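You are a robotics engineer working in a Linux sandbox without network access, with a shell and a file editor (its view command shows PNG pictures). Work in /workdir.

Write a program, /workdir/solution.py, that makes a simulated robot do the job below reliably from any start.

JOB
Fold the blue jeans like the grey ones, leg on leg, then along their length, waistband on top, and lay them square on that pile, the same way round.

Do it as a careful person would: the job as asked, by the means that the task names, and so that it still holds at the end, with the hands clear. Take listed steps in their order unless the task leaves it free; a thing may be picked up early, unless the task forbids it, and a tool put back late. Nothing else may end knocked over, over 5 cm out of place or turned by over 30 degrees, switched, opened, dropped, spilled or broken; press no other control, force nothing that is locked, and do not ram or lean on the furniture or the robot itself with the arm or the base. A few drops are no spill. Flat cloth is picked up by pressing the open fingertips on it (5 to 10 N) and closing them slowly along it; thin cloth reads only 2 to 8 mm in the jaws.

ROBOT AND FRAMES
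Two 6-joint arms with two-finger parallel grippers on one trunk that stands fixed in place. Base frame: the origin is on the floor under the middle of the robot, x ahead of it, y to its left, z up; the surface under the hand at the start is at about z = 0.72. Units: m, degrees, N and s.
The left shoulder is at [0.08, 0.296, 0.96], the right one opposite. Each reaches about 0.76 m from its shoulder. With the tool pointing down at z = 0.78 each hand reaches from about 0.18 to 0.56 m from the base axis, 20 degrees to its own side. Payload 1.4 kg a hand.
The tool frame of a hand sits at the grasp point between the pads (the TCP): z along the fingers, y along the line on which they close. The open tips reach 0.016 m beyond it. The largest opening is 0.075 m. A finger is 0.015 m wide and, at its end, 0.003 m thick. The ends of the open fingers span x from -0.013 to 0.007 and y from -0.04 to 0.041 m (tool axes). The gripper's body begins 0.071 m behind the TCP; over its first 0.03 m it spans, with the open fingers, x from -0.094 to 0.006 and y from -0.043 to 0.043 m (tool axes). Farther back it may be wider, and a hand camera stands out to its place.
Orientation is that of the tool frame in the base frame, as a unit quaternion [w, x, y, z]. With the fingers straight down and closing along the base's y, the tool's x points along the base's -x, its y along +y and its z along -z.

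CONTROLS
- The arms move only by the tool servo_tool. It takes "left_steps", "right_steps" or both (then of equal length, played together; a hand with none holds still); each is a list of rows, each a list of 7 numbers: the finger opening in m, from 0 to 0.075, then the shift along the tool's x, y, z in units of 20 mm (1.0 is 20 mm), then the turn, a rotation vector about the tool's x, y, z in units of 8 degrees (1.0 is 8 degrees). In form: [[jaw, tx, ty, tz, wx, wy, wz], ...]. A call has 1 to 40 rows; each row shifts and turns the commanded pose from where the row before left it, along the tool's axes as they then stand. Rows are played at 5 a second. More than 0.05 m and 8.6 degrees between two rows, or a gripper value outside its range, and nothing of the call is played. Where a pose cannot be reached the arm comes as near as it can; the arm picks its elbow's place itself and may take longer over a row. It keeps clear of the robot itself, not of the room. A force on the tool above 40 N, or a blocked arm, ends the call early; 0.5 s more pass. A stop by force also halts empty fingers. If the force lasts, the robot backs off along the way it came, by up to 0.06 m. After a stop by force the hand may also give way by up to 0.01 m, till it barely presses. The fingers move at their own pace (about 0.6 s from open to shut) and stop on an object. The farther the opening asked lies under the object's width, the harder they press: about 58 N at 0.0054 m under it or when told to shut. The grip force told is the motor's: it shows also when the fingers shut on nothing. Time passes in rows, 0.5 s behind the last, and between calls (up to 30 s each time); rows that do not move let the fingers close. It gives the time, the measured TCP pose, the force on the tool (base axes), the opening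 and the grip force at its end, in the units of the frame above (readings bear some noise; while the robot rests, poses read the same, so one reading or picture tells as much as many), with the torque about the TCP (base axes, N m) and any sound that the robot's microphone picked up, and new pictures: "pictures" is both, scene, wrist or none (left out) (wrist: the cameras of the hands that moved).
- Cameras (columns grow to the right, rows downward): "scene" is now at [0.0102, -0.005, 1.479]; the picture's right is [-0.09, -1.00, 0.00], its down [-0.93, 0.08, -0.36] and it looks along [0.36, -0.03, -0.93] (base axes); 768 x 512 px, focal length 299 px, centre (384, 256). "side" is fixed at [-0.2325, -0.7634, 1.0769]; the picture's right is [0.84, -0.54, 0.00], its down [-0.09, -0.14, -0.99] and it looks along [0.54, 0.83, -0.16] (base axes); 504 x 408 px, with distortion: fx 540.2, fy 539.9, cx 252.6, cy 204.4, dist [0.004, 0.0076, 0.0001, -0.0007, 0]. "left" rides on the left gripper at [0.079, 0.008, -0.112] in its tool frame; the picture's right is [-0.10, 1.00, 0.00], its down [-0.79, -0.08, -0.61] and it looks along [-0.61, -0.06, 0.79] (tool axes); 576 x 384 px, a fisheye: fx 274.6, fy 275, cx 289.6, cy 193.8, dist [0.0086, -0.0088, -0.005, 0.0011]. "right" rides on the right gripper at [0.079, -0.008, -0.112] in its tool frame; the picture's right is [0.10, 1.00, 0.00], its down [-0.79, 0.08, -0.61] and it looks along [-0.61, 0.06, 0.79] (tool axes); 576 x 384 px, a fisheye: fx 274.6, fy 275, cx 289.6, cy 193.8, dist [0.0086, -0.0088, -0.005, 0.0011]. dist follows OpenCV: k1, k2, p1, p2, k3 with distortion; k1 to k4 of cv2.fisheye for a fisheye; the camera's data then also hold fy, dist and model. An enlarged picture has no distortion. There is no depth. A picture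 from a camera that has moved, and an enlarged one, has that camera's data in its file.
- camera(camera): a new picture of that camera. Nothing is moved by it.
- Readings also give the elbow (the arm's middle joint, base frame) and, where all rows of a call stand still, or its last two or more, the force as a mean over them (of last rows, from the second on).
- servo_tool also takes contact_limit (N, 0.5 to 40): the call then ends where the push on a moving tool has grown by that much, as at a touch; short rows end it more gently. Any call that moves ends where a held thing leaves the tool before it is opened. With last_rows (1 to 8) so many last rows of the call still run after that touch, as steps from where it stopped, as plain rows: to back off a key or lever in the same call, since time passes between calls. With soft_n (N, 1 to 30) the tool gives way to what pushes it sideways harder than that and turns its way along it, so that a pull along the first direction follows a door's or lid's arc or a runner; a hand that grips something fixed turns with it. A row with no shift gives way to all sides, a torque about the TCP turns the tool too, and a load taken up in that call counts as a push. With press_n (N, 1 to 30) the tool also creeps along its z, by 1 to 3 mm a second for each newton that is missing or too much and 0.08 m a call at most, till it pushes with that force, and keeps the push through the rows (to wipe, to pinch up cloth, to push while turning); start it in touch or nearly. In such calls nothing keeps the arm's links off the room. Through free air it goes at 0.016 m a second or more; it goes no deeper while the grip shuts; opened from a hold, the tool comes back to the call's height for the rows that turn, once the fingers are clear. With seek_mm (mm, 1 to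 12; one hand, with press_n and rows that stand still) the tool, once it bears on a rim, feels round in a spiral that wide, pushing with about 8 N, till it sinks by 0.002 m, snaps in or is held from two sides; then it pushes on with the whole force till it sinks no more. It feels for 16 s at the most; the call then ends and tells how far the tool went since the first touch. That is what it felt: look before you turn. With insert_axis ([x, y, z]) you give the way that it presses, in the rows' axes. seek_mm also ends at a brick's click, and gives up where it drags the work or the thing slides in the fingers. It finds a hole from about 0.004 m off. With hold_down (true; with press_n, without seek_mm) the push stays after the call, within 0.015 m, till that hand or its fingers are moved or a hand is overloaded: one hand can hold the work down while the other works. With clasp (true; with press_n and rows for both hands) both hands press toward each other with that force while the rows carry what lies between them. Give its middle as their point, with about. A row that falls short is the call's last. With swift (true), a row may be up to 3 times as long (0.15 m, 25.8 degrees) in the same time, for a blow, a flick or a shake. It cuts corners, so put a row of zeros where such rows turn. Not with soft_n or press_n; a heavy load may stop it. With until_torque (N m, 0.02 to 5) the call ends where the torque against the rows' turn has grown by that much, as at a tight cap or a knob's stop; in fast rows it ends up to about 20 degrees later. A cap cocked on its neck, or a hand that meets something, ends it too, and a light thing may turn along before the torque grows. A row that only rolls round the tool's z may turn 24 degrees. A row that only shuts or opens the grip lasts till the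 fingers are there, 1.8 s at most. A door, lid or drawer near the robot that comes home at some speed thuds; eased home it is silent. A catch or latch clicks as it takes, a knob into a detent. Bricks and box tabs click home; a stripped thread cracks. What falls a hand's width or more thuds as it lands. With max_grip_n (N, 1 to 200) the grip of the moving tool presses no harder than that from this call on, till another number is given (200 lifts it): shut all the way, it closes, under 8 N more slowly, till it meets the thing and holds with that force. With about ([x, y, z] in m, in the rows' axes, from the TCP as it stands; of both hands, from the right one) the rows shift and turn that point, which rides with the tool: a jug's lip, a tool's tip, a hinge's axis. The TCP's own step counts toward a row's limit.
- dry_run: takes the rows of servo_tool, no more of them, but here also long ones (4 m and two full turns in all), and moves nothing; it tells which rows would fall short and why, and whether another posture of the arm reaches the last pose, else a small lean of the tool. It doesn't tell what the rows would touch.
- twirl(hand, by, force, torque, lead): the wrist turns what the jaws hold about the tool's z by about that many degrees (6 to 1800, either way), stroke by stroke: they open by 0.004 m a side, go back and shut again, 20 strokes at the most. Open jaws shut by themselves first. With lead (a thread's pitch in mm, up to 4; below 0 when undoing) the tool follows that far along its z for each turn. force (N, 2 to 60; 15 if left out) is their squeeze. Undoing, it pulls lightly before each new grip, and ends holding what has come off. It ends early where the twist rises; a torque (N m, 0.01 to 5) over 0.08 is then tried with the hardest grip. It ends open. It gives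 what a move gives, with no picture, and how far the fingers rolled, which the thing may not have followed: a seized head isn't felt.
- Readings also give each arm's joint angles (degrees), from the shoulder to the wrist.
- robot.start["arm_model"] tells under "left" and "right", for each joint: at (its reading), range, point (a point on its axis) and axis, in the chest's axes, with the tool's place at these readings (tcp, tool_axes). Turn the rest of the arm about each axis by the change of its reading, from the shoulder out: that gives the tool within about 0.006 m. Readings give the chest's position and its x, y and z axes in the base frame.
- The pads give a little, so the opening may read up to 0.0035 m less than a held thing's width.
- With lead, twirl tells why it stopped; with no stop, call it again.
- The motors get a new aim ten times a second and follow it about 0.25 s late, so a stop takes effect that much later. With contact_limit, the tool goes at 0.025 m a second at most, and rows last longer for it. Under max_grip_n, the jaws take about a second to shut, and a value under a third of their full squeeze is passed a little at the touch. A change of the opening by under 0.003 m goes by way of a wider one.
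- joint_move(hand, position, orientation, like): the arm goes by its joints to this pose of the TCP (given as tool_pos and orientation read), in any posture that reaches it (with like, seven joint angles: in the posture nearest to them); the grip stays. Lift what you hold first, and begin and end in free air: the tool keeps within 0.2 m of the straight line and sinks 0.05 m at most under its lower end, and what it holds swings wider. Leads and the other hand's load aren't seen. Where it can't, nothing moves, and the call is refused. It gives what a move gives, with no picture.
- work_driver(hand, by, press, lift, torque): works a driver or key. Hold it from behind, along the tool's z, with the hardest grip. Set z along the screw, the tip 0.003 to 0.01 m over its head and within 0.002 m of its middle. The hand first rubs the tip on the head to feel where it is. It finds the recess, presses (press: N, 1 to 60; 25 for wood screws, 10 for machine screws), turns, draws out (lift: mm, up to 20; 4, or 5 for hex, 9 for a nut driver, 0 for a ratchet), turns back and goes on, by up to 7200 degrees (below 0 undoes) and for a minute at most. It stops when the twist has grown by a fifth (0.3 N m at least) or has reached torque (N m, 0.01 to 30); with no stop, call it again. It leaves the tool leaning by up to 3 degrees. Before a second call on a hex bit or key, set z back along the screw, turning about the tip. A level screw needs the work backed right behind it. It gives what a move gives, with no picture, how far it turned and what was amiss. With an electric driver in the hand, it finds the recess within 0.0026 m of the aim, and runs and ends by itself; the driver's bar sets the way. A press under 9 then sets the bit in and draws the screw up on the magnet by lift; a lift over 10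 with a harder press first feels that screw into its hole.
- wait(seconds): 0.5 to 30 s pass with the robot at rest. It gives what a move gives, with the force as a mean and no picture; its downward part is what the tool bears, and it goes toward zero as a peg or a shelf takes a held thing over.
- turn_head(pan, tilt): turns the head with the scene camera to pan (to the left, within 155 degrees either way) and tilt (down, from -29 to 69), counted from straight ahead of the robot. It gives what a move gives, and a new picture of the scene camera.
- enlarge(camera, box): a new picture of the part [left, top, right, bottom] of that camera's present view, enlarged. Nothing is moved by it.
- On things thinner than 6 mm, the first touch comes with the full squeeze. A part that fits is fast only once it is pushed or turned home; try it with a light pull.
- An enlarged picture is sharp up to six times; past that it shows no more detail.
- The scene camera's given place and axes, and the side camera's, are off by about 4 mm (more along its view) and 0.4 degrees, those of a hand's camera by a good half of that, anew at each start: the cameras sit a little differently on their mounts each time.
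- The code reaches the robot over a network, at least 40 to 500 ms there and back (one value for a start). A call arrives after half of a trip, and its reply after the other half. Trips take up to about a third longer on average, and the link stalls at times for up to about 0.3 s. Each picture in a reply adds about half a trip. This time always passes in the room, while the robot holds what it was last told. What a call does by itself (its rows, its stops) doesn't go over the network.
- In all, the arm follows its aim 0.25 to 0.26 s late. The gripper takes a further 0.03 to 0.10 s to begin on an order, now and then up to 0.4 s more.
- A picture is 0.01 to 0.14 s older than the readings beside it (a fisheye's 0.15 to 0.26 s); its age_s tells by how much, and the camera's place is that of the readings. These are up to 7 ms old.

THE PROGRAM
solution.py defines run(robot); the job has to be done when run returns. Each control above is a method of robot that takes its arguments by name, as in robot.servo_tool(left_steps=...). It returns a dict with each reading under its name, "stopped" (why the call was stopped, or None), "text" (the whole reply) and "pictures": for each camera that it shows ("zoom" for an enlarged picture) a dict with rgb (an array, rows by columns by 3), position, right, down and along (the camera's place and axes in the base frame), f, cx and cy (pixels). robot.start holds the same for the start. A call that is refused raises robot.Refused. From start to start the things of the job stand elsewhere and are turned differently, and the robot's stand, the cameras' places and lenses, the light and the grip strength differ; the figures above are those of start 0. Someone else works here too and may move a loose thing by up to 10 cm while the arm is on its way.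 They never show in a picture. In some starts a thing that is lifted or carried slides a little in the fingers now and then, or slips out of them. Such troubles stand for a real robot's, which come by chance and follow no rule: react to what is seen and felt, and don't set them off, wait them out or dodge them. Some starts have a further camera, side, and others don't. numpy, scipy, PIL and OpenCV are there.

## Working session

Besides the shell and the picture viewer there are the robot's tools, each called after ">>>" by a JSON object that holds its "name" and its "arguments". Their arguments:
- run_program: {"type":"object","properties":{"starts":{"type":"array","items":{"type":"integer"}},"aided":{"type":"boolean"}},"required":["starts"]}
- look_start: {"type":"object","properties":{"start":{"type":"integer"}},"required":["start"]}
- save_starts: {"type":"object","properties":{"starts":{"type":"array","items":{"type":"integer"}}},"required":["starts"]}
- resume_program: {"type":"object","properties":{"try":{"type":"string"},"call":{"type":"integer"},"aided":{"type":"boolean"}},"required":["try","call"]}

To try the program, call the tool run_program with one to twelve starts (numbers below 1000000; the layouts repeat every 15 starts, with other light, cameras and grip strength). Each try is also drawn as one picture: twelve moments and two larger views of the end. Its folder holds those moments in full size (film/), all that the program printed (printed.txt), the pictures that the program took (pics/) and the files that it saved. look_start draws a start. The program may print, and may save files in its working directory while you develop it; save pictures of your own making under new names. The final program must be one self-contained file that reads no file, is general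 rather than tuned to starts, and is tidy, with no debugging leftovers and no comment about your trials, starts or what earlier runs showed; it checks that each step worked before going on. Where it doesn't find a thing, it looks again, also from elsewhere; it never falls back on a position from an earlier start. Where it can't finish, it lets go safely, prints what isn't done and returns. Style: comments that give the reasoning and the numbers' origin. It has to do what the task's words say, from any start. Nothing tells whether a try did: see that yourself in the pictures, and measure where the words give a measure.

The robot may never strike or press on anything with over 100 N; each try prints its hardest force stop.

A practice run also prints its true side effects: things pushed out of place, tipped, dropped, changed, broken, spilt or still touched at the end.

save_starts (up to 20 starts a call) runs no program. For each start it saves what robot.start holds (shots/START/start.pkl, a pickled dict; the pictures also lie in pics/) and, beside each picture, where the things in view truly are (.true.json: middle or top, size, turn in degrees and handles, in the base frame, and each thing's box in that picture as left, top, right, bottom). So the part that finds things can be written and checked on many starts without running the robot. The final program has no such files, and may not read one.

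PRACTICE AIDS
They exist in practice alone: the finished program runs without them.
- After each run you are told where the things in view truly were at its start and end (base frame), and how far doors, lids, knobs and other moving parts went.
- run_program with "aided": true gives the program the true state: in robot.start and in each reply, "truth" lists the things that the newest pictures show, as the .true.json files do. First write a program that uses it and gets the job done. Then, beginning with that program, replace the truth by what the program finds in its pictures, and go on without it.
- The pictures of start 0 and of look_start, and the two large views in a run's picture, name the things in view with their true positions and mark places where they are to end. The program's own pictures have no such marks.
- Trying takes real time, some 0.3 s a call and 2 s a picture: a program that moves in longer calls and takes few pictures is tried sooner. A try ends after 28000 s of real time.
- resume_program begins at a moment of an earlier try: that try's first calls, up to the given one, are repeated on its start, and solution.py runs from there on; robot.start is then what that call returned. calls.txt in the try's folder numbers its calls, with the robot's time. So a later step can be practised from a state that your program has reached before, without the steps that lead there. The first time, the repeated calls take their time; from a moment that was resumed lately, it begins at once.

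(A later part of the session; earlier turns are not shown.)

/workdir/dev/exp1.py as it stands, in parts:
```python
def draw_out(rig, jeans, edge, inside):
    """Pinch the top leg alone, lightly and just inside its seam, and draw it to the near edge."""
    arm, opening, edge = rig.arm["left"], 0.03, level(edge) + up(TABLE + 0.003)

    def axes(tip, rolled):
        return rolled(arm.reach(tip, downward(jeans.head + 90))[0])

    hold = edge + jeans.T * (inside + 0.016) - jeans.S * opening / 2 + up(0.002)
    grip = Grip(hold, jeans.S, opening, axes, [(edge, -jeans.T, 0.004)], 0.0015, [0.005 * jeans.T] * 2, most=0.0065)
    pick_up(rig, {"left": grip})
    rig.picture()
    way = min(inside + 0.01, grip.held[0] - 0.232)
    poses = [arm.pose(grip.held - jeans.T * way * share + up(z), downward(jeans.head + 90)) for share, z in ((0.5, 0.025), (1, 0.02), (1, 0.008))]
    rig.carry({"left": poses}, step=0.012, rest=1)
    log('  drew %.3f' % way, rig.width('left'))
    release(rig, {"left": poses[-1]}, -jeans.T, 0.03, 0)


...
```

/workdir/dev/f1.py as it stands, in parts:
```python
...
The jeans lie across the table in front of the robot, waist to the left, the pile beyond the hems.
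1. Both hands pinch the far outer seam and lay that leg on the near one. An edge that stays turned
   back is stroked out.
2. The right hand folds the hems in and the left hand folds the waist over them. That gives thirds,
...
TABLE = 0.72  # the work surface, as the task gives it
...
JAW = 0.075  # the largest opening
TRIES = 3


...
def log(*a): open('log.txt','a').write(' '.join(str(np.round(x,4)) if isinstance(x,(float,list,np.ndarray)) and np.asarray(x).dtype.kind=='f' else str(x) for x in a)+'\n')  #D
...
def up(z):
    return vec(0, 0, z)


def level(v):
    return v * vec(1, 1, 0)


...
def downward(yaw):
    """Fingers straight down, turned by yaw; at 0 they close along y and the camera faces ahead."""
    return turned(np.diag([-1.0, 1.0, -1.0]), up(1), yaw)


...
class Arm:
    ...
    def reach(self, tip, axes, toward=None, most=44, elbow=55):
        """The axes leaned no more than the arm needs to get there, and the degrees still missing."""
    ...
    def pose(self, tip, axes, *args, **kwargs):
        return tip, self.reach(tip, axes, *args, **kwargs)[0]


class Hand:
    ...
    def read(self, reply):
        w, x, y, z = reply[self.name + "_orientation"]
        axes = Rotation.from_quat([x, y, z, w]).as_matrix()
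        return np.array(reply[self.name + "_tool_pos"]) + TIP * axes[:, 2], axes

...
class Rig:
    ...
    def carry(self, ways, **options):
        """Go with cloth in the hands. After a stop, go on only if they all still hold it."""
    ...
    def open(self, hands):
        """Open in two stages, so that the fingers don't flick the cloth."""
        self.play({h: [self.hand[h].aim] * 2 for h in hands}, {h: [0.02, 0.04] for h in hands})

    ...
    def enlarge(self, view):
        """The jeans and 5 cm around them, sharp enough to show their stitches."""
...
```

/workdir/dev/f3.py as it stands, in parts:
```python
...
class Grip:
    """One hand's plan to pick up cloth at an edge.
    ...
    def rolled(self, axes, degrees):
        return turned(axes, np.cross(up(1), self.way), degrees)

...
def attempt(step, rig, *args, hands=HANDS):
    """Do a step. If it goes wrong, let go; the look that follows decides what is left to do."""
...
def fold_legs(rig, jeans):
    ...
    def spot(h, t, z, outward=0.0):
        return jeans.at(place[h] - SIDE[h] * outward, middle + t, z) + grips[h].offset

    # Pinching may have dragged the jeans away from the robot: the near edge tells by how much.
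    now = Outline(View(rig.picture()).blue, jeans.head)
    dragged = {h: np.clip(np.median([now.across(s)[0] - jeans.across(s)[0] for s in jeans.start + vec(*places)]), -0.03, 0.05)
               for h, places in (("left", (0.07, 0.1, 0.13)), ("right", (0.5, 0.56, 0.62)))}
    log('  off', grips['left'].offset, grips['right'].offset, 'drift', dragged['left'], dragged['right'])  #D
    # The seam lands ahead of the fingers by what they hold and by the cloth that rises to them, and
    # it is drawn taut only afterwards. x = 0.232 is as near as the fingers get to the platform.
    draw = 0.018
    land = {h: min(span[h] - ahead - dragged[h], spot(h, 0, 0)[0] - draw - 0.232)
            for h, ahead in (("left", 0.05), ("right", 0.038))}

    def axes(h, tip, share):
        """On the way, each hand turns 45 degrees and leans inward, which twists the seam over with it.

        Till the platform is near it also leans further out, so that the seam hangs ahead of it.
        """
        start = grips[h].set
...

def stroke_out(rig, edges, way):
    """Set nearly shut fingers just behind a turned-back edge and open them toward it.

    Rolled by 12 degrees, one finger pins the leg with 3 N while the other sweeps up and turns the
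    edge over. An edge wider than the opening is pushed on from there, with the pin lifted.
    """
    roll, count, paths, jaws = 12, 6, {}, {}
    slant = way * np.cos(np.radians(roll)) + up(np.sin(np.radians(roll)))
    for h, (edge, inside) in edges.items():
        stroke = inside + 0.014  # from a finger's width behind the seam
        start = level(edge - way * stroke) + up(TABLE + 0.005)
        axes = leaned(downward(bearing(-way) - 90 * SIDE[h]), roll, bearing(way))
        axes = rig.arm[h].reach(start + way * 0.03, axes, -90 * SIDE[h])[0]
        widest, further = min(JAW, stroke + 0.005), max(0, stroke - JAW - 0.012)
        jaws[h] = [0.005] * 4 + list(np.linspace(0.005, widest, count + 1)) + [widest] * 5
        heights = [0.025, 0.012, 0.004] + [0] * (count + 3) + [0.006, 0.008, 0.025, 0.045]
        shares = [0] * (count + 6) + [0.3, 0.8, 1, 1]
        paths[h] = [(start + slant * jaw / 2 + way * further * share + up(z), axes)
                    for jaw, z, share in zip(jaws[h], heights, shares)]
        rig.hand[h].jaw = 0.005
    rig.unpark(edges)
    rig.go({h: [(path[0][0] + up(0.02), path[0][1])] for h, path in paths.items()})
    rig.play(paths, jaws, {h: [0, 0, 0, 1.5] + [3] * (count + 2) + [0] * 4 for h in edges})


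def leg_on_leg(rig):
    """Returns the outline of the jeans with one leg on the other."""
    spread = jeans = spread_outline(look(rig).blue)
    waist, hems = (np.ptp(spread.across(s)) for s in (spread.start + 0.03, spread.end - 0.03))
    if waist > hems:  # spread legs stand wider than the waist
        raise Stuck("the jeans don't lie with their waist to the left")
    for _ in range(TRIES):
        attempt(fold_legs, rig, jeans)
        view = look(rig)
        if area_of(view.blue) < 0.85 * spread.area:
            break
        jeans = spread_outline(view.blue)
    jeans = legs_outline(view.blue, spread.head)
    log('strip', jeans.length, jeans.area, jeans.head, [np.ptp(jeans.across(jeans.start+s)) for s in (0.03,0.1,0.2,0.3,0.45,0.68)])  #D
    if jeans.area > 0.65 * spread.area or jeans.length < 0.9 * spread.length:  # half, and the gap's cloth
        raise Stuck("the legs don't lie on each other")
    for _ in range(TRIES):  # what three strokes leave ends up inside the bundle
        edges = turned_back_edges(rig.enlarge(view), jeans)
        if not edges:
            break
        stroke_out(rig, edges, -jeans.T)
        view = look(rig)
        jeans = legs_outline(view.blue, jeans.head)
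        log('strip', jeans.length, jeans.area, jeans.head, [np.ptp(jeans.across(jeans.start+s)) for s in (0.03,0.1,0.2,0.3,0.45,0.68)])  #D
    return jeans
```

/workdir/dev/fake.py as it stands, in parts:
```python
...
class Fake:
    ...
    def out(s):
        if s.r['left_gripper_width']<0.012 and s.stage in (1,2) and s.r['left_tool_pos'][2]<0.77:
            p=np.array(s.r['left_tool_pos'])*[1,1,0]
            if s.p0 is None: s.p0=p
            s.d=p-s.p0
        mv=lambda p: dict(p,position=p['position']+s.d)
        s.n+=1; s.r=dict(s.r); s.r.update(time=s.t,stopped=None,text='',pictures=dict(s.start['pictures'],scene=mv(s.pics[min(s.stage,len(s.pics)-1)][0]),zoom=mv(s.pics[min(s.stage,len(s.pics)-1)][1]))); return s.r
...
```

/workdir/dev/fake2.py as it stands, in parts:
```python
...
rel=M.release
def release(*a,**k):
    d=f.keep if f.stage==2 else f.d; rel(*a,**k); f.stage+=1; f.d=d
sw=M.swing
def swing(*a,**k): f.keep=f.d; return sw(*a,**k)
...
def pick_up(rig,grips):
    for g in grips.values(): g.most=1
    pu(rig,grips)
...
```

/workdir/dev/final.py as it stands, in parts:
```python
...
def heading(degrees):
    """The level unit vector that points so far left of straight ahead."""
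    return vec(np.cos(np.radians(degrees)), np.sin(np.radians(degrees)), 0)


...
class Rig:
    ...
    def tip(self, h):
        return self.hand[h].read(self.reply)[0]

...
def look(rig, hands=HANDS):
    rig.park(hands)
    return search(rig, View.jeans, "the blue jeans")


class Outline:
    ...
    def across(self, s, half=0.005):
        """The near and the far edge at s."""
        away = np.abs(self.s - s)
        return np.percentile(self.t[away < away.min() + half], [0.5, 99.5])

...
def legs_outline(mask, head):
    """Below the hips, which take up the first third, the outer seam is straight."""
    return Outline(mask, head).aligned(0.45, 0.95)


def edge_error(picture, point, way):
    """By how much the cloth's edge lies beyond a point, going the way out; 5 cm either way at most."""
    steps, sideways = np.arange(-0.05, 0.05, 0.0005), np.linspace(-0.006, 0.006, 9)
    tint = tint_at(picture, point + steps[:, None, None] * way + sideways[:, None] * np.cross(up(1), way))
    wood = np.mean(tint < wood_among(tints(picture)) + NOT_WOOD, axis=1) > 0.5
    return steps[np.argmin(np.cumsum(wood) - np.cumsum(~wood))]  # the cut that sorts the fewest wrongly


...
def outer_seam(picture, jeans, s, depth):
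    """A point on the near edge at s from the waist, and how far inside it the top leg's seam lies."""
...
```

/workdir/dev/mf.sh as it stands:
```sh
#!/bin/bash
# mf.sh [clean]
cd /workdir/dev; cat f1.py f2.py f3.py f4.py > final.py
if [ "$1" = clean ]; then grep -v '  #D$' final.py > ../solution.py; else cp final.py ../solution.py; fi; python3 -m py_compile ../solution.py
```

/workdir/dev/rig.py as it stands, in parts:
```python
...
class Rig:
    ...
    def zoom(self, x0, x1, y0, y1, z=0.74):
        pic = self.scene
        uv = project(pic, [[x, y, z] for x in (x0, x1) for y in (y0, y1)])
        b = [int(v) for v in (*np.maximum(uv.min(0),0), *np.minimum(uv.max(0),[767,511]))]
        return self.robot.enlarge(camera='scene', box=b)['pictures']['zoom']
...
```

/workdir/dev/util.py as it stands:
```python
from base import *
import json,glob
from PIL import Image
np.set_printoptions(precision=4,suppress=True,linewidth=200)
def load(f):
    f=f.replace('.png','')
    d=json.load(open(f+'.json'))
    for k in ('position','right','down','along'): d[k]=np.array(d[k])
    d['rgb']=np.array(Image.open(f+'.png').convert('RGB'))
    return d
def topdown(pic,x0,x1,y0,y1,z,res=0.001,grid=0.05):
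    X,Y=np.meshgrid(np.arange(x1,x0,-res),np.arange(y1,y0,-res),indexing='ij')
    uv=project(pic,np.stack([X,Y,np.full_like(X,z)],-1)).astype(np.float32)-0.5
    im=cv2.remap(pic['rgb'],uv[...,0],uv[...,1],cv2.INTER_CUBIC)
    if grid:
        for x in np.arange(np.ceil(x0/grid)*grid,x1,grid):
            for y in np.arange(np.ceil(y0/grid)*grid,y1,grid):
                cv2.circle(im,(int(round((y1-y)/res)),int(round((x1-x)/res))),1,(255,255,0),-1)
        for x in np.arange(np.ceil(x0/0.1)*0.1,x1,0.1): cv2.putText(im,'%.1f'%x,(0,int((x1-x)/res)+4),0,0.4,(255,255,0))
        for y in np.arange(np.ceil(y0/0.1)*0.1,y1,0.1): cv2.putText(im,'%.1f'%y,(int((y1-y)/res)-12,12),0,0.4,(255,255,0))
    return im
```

View /workdir/pics/m.png

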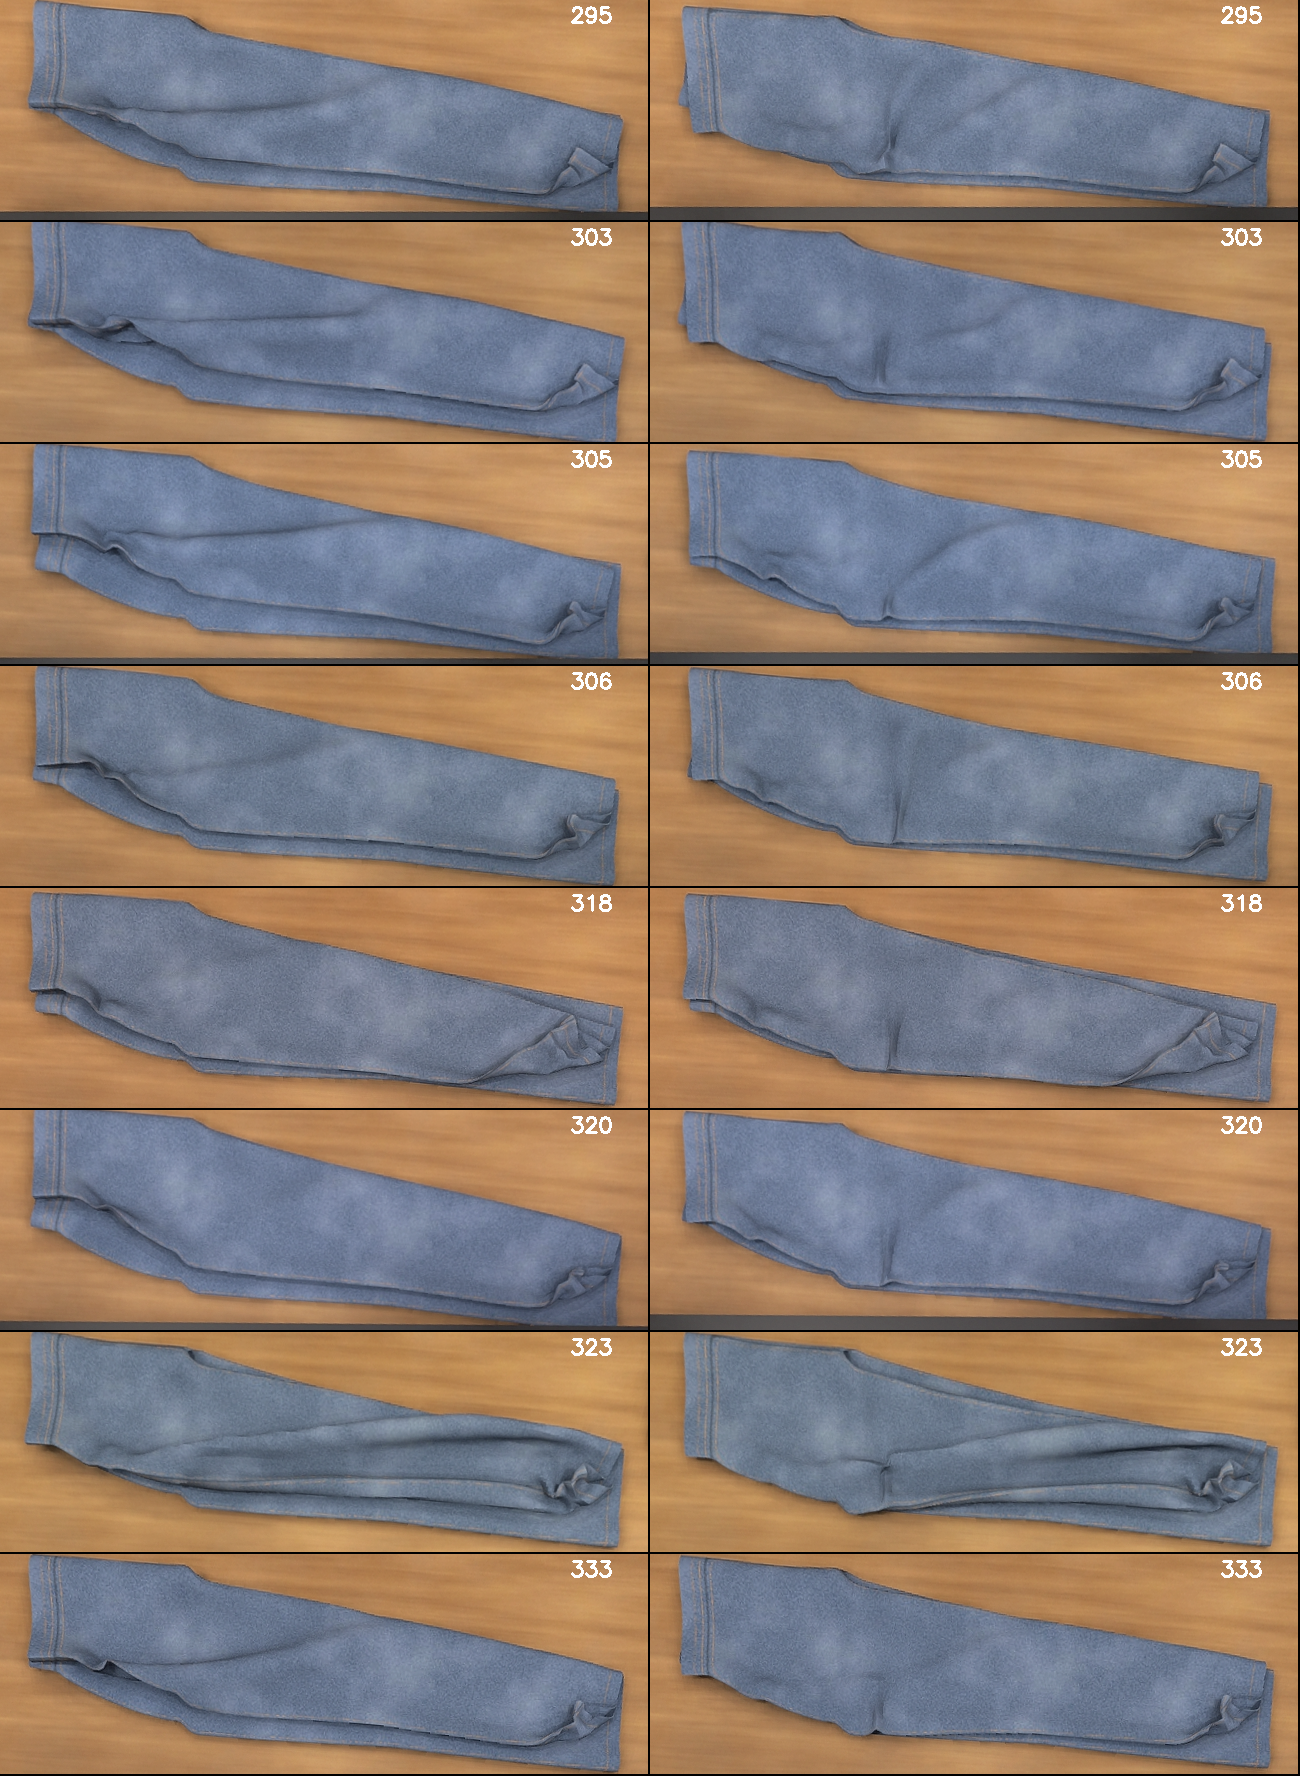

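```bash
cd /workdir/dev; grep -A8 "seam 0.27" ../runs/045_start305/log.txt | tail -16 | head -12; python3 - <<'E'
s=open('f3.py').read()
def rep(a,b):
    global s
    assert s.count(a)==1,(a,s.count(a))
    s=s.replace(a,b)
rep("def stroke_out(rig, edges, way):","def stroke_out(rig, jeans, edges):")
rep("    roll, count, paths, jaws = 12, 6, {}, {}","    way, roll, count, paths, jaws = -jeans.T, 12, 6, {}, {}")
rep("x = 0.232 is as near as the fingers get to the platform.\n","\n".rstrip('\n')+"\n") if False else None
rep("    # it is drawn taut only afterwards. x = 0.232 is as near as the fingers get to the platform.\n","    # it is drawn taut only afterwards.\n")
rep("spot(h, 0, 0)[0] - draw - 0.232)","spot(h, 0, 0)[0] - draw - NEAREST)")
rep('''def leg_on_leg(rig):''','''def short_edges(picture, jeans):
    """For each hand: where the top leg lies over 2.5 cm short of the near edge, and by how much."""
    found = {"left": outer_seam(picture, jeans, 0.27, 0.08), "right": outer_seam(picture, jeans, 0.55, 0.06)}
    return {h: (edge, inside) for h, (edge, inside) in found.items() if inside > 0.025}


def draw_out(rig, jeans, edges):
    """Pinch the top leg just inside its seam and draw it to the near edge, which pulls out its tucks.

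    A 3 cm pleat takes one or two layers, 2 to 6 mm, and leaves the lower leg lying.
    """
    opening, upright, grips, ways = 0.03, downward(jeans.head + 90), {}, {}
    for h, (edge, inside) in edges.items():
        edge = level(edge) + up(TABLE + 0.003)
        hold = edge + jeans.T * (inside + 0.019) - jeans.S * opening / 2 + up(0.002)
        grips[h] = Grip(hold, jeans.S, opening, lambda tip, rolled, arm=rig.arm[h]: rolled(arm.reach(tip, upright)[0]),
                        [(edge, -jeans.T, 0.004)], 0.0015, [0.003 * jeans.T] * 2, most=0.0065, force=6, squeeze=6)
    pick_up(rig, grips)
    for h, grip in grips.items():  # the first centimetre only takes up the slack
        distance = min(edges[h][1] + 0.01, grip.held[0] - NEAREST)
        ways[h] = [rig.arm[h].pose(grip.held - jeans.T * distance * share + up(z), upright)
                   for share, z in ((0.5, 0.025), (1, 0.02), (1, 0.008))]
        log('  drew', h, '%.3f' % distance)  #D
    rig.carry(ways, step=0.012, rest=1)
    release(rig, {h: way[-1] for h, way in ways.items()}, -jeans.T, 0.03, 0)


def leg_on_leg(rig):''')
a=s.index("    for _ in range(TRIES):  # what three strokes leave")
s=s[:a]+'''    picture = rig.enlarge(view)
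    for faults, remedy, rounds in ((turned_back_edges, stroke_out, TRIES), (short_edges, draw_out, 2)):
        for _ in range(rounds):  # what these rounds leave ends up inside the bundle
            edges = faults(picture, jeans)
            if not edges:
                break
            attempt(remedy, rig, jeans, edges)
            view = look(rig)
            jeans, picture = legs_outline(view.blue, jeans.head), rig.enlarge(view)
            log('strip', jeans.length, jeans.area, jeans.head, [np.ptp(jeans.across(jeans.start+s)) for s in (0.03,0.1,0.2,0.3,0.45,0.68)])  #D
    return jeans


'''
open('f3.py','w').write(s)
s=open('f1.py').read()
rep("TRIES = 3\n","NEAREST = 0.232  # the least x at which the gripper's body clears the robot's platform\nTRIES = 3\n")
rep('''An edge that stays turned
   back is stroked out.''','''An edge that stays turned
   back is stroked out, and one that lies short is drawn out.''')
open('f1.py','w').write(s)
E
./mf.sh; python3 fake2.py tuck 0 4 8 5; grep -E "drew|TEXT|AGAIN" log.txt | tr '\n' ';'; python3 fake2.py flap 2 ; grep -E "drew|TEXT|AGAIN" log.txt | tr '\n' ';'
```

```text
  corner 0.060: 82 mm, 0
  corner 0.045: 72 mm, 2
  seam 0.27: 39 mm, 88
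  settle l [-0.013] F [ 0.6 -0.4  8.4] trim 0.0
     high 0.0000
  settle l [-0.0045] F [-2.1  1.1 10. ] trim 0.3
     high 0.0000
  settle l [0.0495] F [-1.  -1.9  7.6] trim 0.1
     high 0.0000
  settle l [-0.0205] F [ 0.6 -1.1  7.5] trim 0.6
     high 0.0000
--
  drew left 0.060;  drew right 0.060;  drew left 0.028;  drew right 0.057;  drew left 0.110;  drew right 0.110;  drew left 0.029;  drew right 0.038;Traceback (most recent call last):
  File "/workdir/dev/fake2.py", line 33, in <module>
    f=Fake(int(k),M); M.run(f); print('start',k,'time',round(f.t),'calls',f.n)
                      ~~~~~^^^
  File "/workdir/solution.py", line 1308, in run
    jeans = leg_on_leg(rig)
  File "/workdir/solution.py", line 1027, in leg_on_leg
    attempt(remedy, rig, jeans, edges)
    ~~~~~~~^^^^^^^^^^^^^^^^^^^^^^^^^^^
  File "/workdir/solution.py", line 835, in attempt
    step(rig, *args)
    ~~~~^^^^^^^^^^^^
  File "/workdir/solution.py", line 1002, in draw_out
    release(rig, {h: way[-1] for h, way in ways.items()}, -jeans.T, 0.03, 0)
    ~~~~~~~^^^^^^^^^^^^^^^^^^^^^^^^^^^^^^^^^^^^^^^^^^^^^^^^^^^^^^^^^^^^^^^^^
  File "/workdir/dev/fake2.py", line 9, in release
    d=f.keep if f.stage==2 else f.d; rel(*a,**k); f.stage+=1; f.d=d
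      ^^^^^^
AttributeError: 'Fake' object has no attribute 'keep'
Traceback (most recent call last):
  File "/workdir/dev/fake2.py", line 33, in <module>
    f=Fake(int(k),M); M.run(f); print('start',k,'time',round(f.t),'calls',f.n)
                      ~~~~~^^^
  File "/workdir/solution.py", line 1308, in run
    jeans = leg_on_leg(rig)
  File "/workdir/solution.py", line 1027, in leg_on_leg
    attempt(remedy, rig, jeans, edges)
    ~~~~~~~^^^^^^^^^^^^^^^^^^^^^^^^^^^
  File "/workdir/solution.py", line 835, in attempt
    step(rig, *args)
    ~~~~^^^^^^^^^^^^
  File "/workdir/solution.py", line 1002, in draw_out
    release(rig, {h: way[-1] for h, way in ways.items()}, -jeans.T, 0.03, 0)
    ~~~~~~~^^^^^^^^^^^^^^^^^^^^^^^^^^^^^^^^^^^^^^^^^^^^^^^^^^^^^^^^^^^^^^^^^
  File "/workdir/dev/fake2.py", line 9, in release
    d=f.keep if f.stage==2 else f.d; rel(*a,**k); f.stage+=1; f.d=d
      ^^^^^^
AttributeError: 'Fake' object has no attribute 'keep'
```

```bash
cd /workdir/dev; python3 - <<'E'
s=open('fake2.py').read()
s=s.replace("def release(*a,**k):\n","def release(*a,**k):\n    if sys._getframe(1).f_code.co_name=='draw_out': d=f.d; rel(*a,**k); f.d=d; return\n")
open('fake2.py','w').write(s)
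E
python3 - <<'E'
import glob,sys; sys.path.insert(0,'/workdir/dev')
from util import *
ims=[]
for k in (305,295,303):
    F=sorted(glob.glob(f'/workdir/runs/045_start{k}/pics/*_left.png')); Z=sorted(glob.glob(f'/workdir/runs/045_start{k}/pics/*zoom.png'))[-2]
    row=[cv2.resize(load(f)['rgb'],None,fx=0.7,fy=0.7) for f in F if f>Z][:4]
    while len(row)<4: row.append(row[0]*0)
    ims.append(np.hstack(row))
Image.fromarray(np.vstack(ims)).save('/workdir/pics/m.png')
E
for k in 295 303 306 320 333; do echo $k; awk '/seam 0.27/{n++} n>=2' ../runs/045_start$k/log.txt | grep -E "settle|  w " | cut -c1-60| tr '\n' ';'; echo; done
```

```text
295
  settle l [-0.018] F [0.7 1.  7.4] trim 0.0;  settle l [-0.006] F [0.9 1.  8.2] trim 0.7;  settle l [-0.001] F [0.1 0.  8.8] trim 0.2;  w ['left'] [0.0001] t 78.3;  settle l [-0.003] F [-0.6 -0.5  9.2] trim -0.4;  w ['left'] [0.0024] t 86.9;
303
  settle l [-0.012] F [ 1.3 -0.6  7. ] trim 0.0;  settle l [-0.002] F [-0.9  0.8  7.3] trim -0.4;  w ['left'] [0.0001] t 77.0;  settle l [0.0495] F [ 0.6 -1.1  7.2] trim -0.5;  w ['left'] [0.0031] t 85.5;
306
  settle l [-0.0125] F [-0.4  0.8  8.5] trim 0.0;  settle l [-0.0015] F [-2.4 -1.1  9.9] trim -0.1;  w ['left'] [0.0023] t 63.8;
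320
  settle l [-0.0075] F [-0.1  0.3  7.6] trim 0.0;  settle l [0.0015] F [0.8 1.3 8.4] trim 0.7;  w ['left'] [0.0024] t 65.0;
333
  settle l [-0.0085] F [ 1.  -0.3  6.8] trim 0.0;  settle l [-0.0025] F [-1.1  0.   7.2] trim -1.0;  w ['left'] [0.0052] t 60.0;
```

View /workdir/pics/m.png

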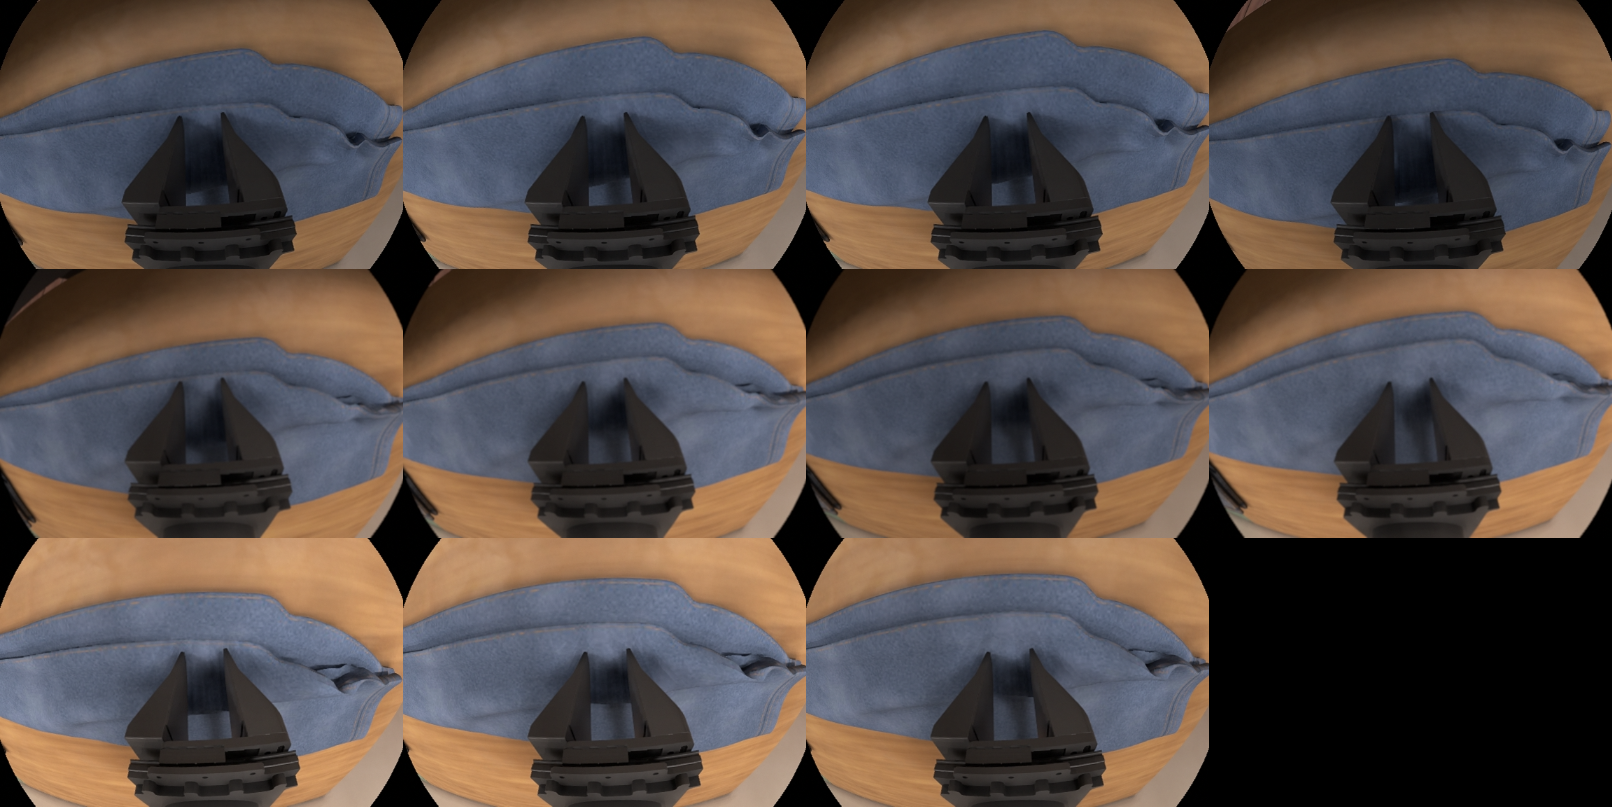

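```bash
cd /workdir/dev; cp final.py old_final.py; python3 - <<'E'
s=open('f2.py').read()
def rep(a,b):
    global s
    assert s.count(a)==1,(a,s.count(a))
    s=s.replace(a,b)
rep('''    return steps[np.argmin(np.cumsum(wood) - np.cumsum(~wood))]  # the cut that sorts the fewest wrongly
''','''    table = np.convolve(wood, np.ones(12), "valid") == 12  # 6 mm of it on end: more than any stitching
    if table.any():
        return steps[table.argmax()]
    return steps[np.isfinite(tint[:, 0])].max(initial=0)  # it lies at least as far out as the picture goes
''')
open('f2.py','w').write(s)
s=open('f3.py').read()
rep("inside + 0.019) - jeans.S","inside + 0.016) - jeans.S")
rep("[(edge, -jeans.T, 0.004)], 0.0015","[(edge, -jeans.T, 0.008)], 0.0015")
open('f3.py','w').write(s)
E
./mf.sh; cat > tedge.py <<'E'
import glob,sys,numpy as np,cv2
from util import load
import final as F, old_final as O
from scipy.spatial.transform import Rotation
D=[];big=[]
for d in sorted(sum([glob.glob(f'../runs/{r}_*') for r in sys.argv[1:]],[])):
  for h,sg in (('left',1),('right',-1)):
    C=np.array([[-0.10*sg,1,0],[-0.79,-0.08*sg,-0.61],[-0.61,-0.06*sg,0.79]]); C=Rotation.from_matrix(C.T).as_matrix(); P=np.array([0.079,0.008*sg,-0.112])
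    for f in sorted(glob.glob(d+f'/pics/*_{h}.png'))[1:]:
        p=load(f); R=np.array([p['right'],p['down'],p['along']]).T@C.T; tip=p['position']-R@P+0.016*R[:,2]
        if tip[2]>0.745: continue
        for a in (0,86,-94):
            w=F.heading(a); q=F.level(tip+w*0.02)+F.up(0.723); o,n=O.edge_error(p,q,w),F.edge_error(p,q,w)
            if abs(o)<0.045:
                D.append(n-o)
                if abs(n-o)>0.003: big.append((f[8:],a,round(o,4),round(n,4)))
print(len(D),np.percentile(D,[0,1,5,50,95,99,100])); print(*big,sep='\n')
E
python3 tedge.py 044 043
```

```text
465 [-0.059  -0.0204  0.0005  0.0005  0.0005  0.0021  0.0105]
('043_start268/pics/017_left.png', 86, np.float64(0.0265), np.float64(0.0025))
('043_start272/pics/048_left.png', 0, np.float64(0.044), np.float64(0.0495))
('043_start273/pics/077_right.png', -94, np.float64(0.0255), np.float64(0.007))
('043_start273/pics/082_right.png', -94, np.float64(0.0255), np.float64(0.0075))
('043_start273/pics/091_right.png', -94, np.float64(0.026), np.float64(0.008))
('043_start273/pics/104_right.png', -94, np.float64(0.024), np.float64(0.0085))
('043_start273/pics/109_right.png', -94, np.float64(0.024), np.float64(0.008))
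('043_start274/pics/065_right.png', -94, np.float64(0.0225), np.float64(0.0075))
('043_start277/pics/010_left.png', 86, np.float64(0.0195), np.float64(-0.0005))
('043_start277/pics/051_right.png', 0, np.float64(0.0445), np.float64(0.0495))
('044_start280/pics/042_left.png', 0, np.float64(0.0445), np.float64(0.0495))
('044_start280/pics/057_right.png', 0, np.float64(0.026), np.float64(-0.033))
('044_start282/pics/008_left.png', 86, np.float64(0.0215), np.float64(-0.0035))
('044_start283/pics/008_left.png', 86, np.float64(0.0255), np.float64(0.0045))
('044_start286/pics/008_left.png', 86, np.float64(0.0445), np.float64(0.0495))
('044_start286/pics/051_left.png', 86, np.float64(0.007), np.float64(0.0175))
('044_start292/pics/010_left.png', 86, np.float64(0.0205), np.float64(-0.002))
```

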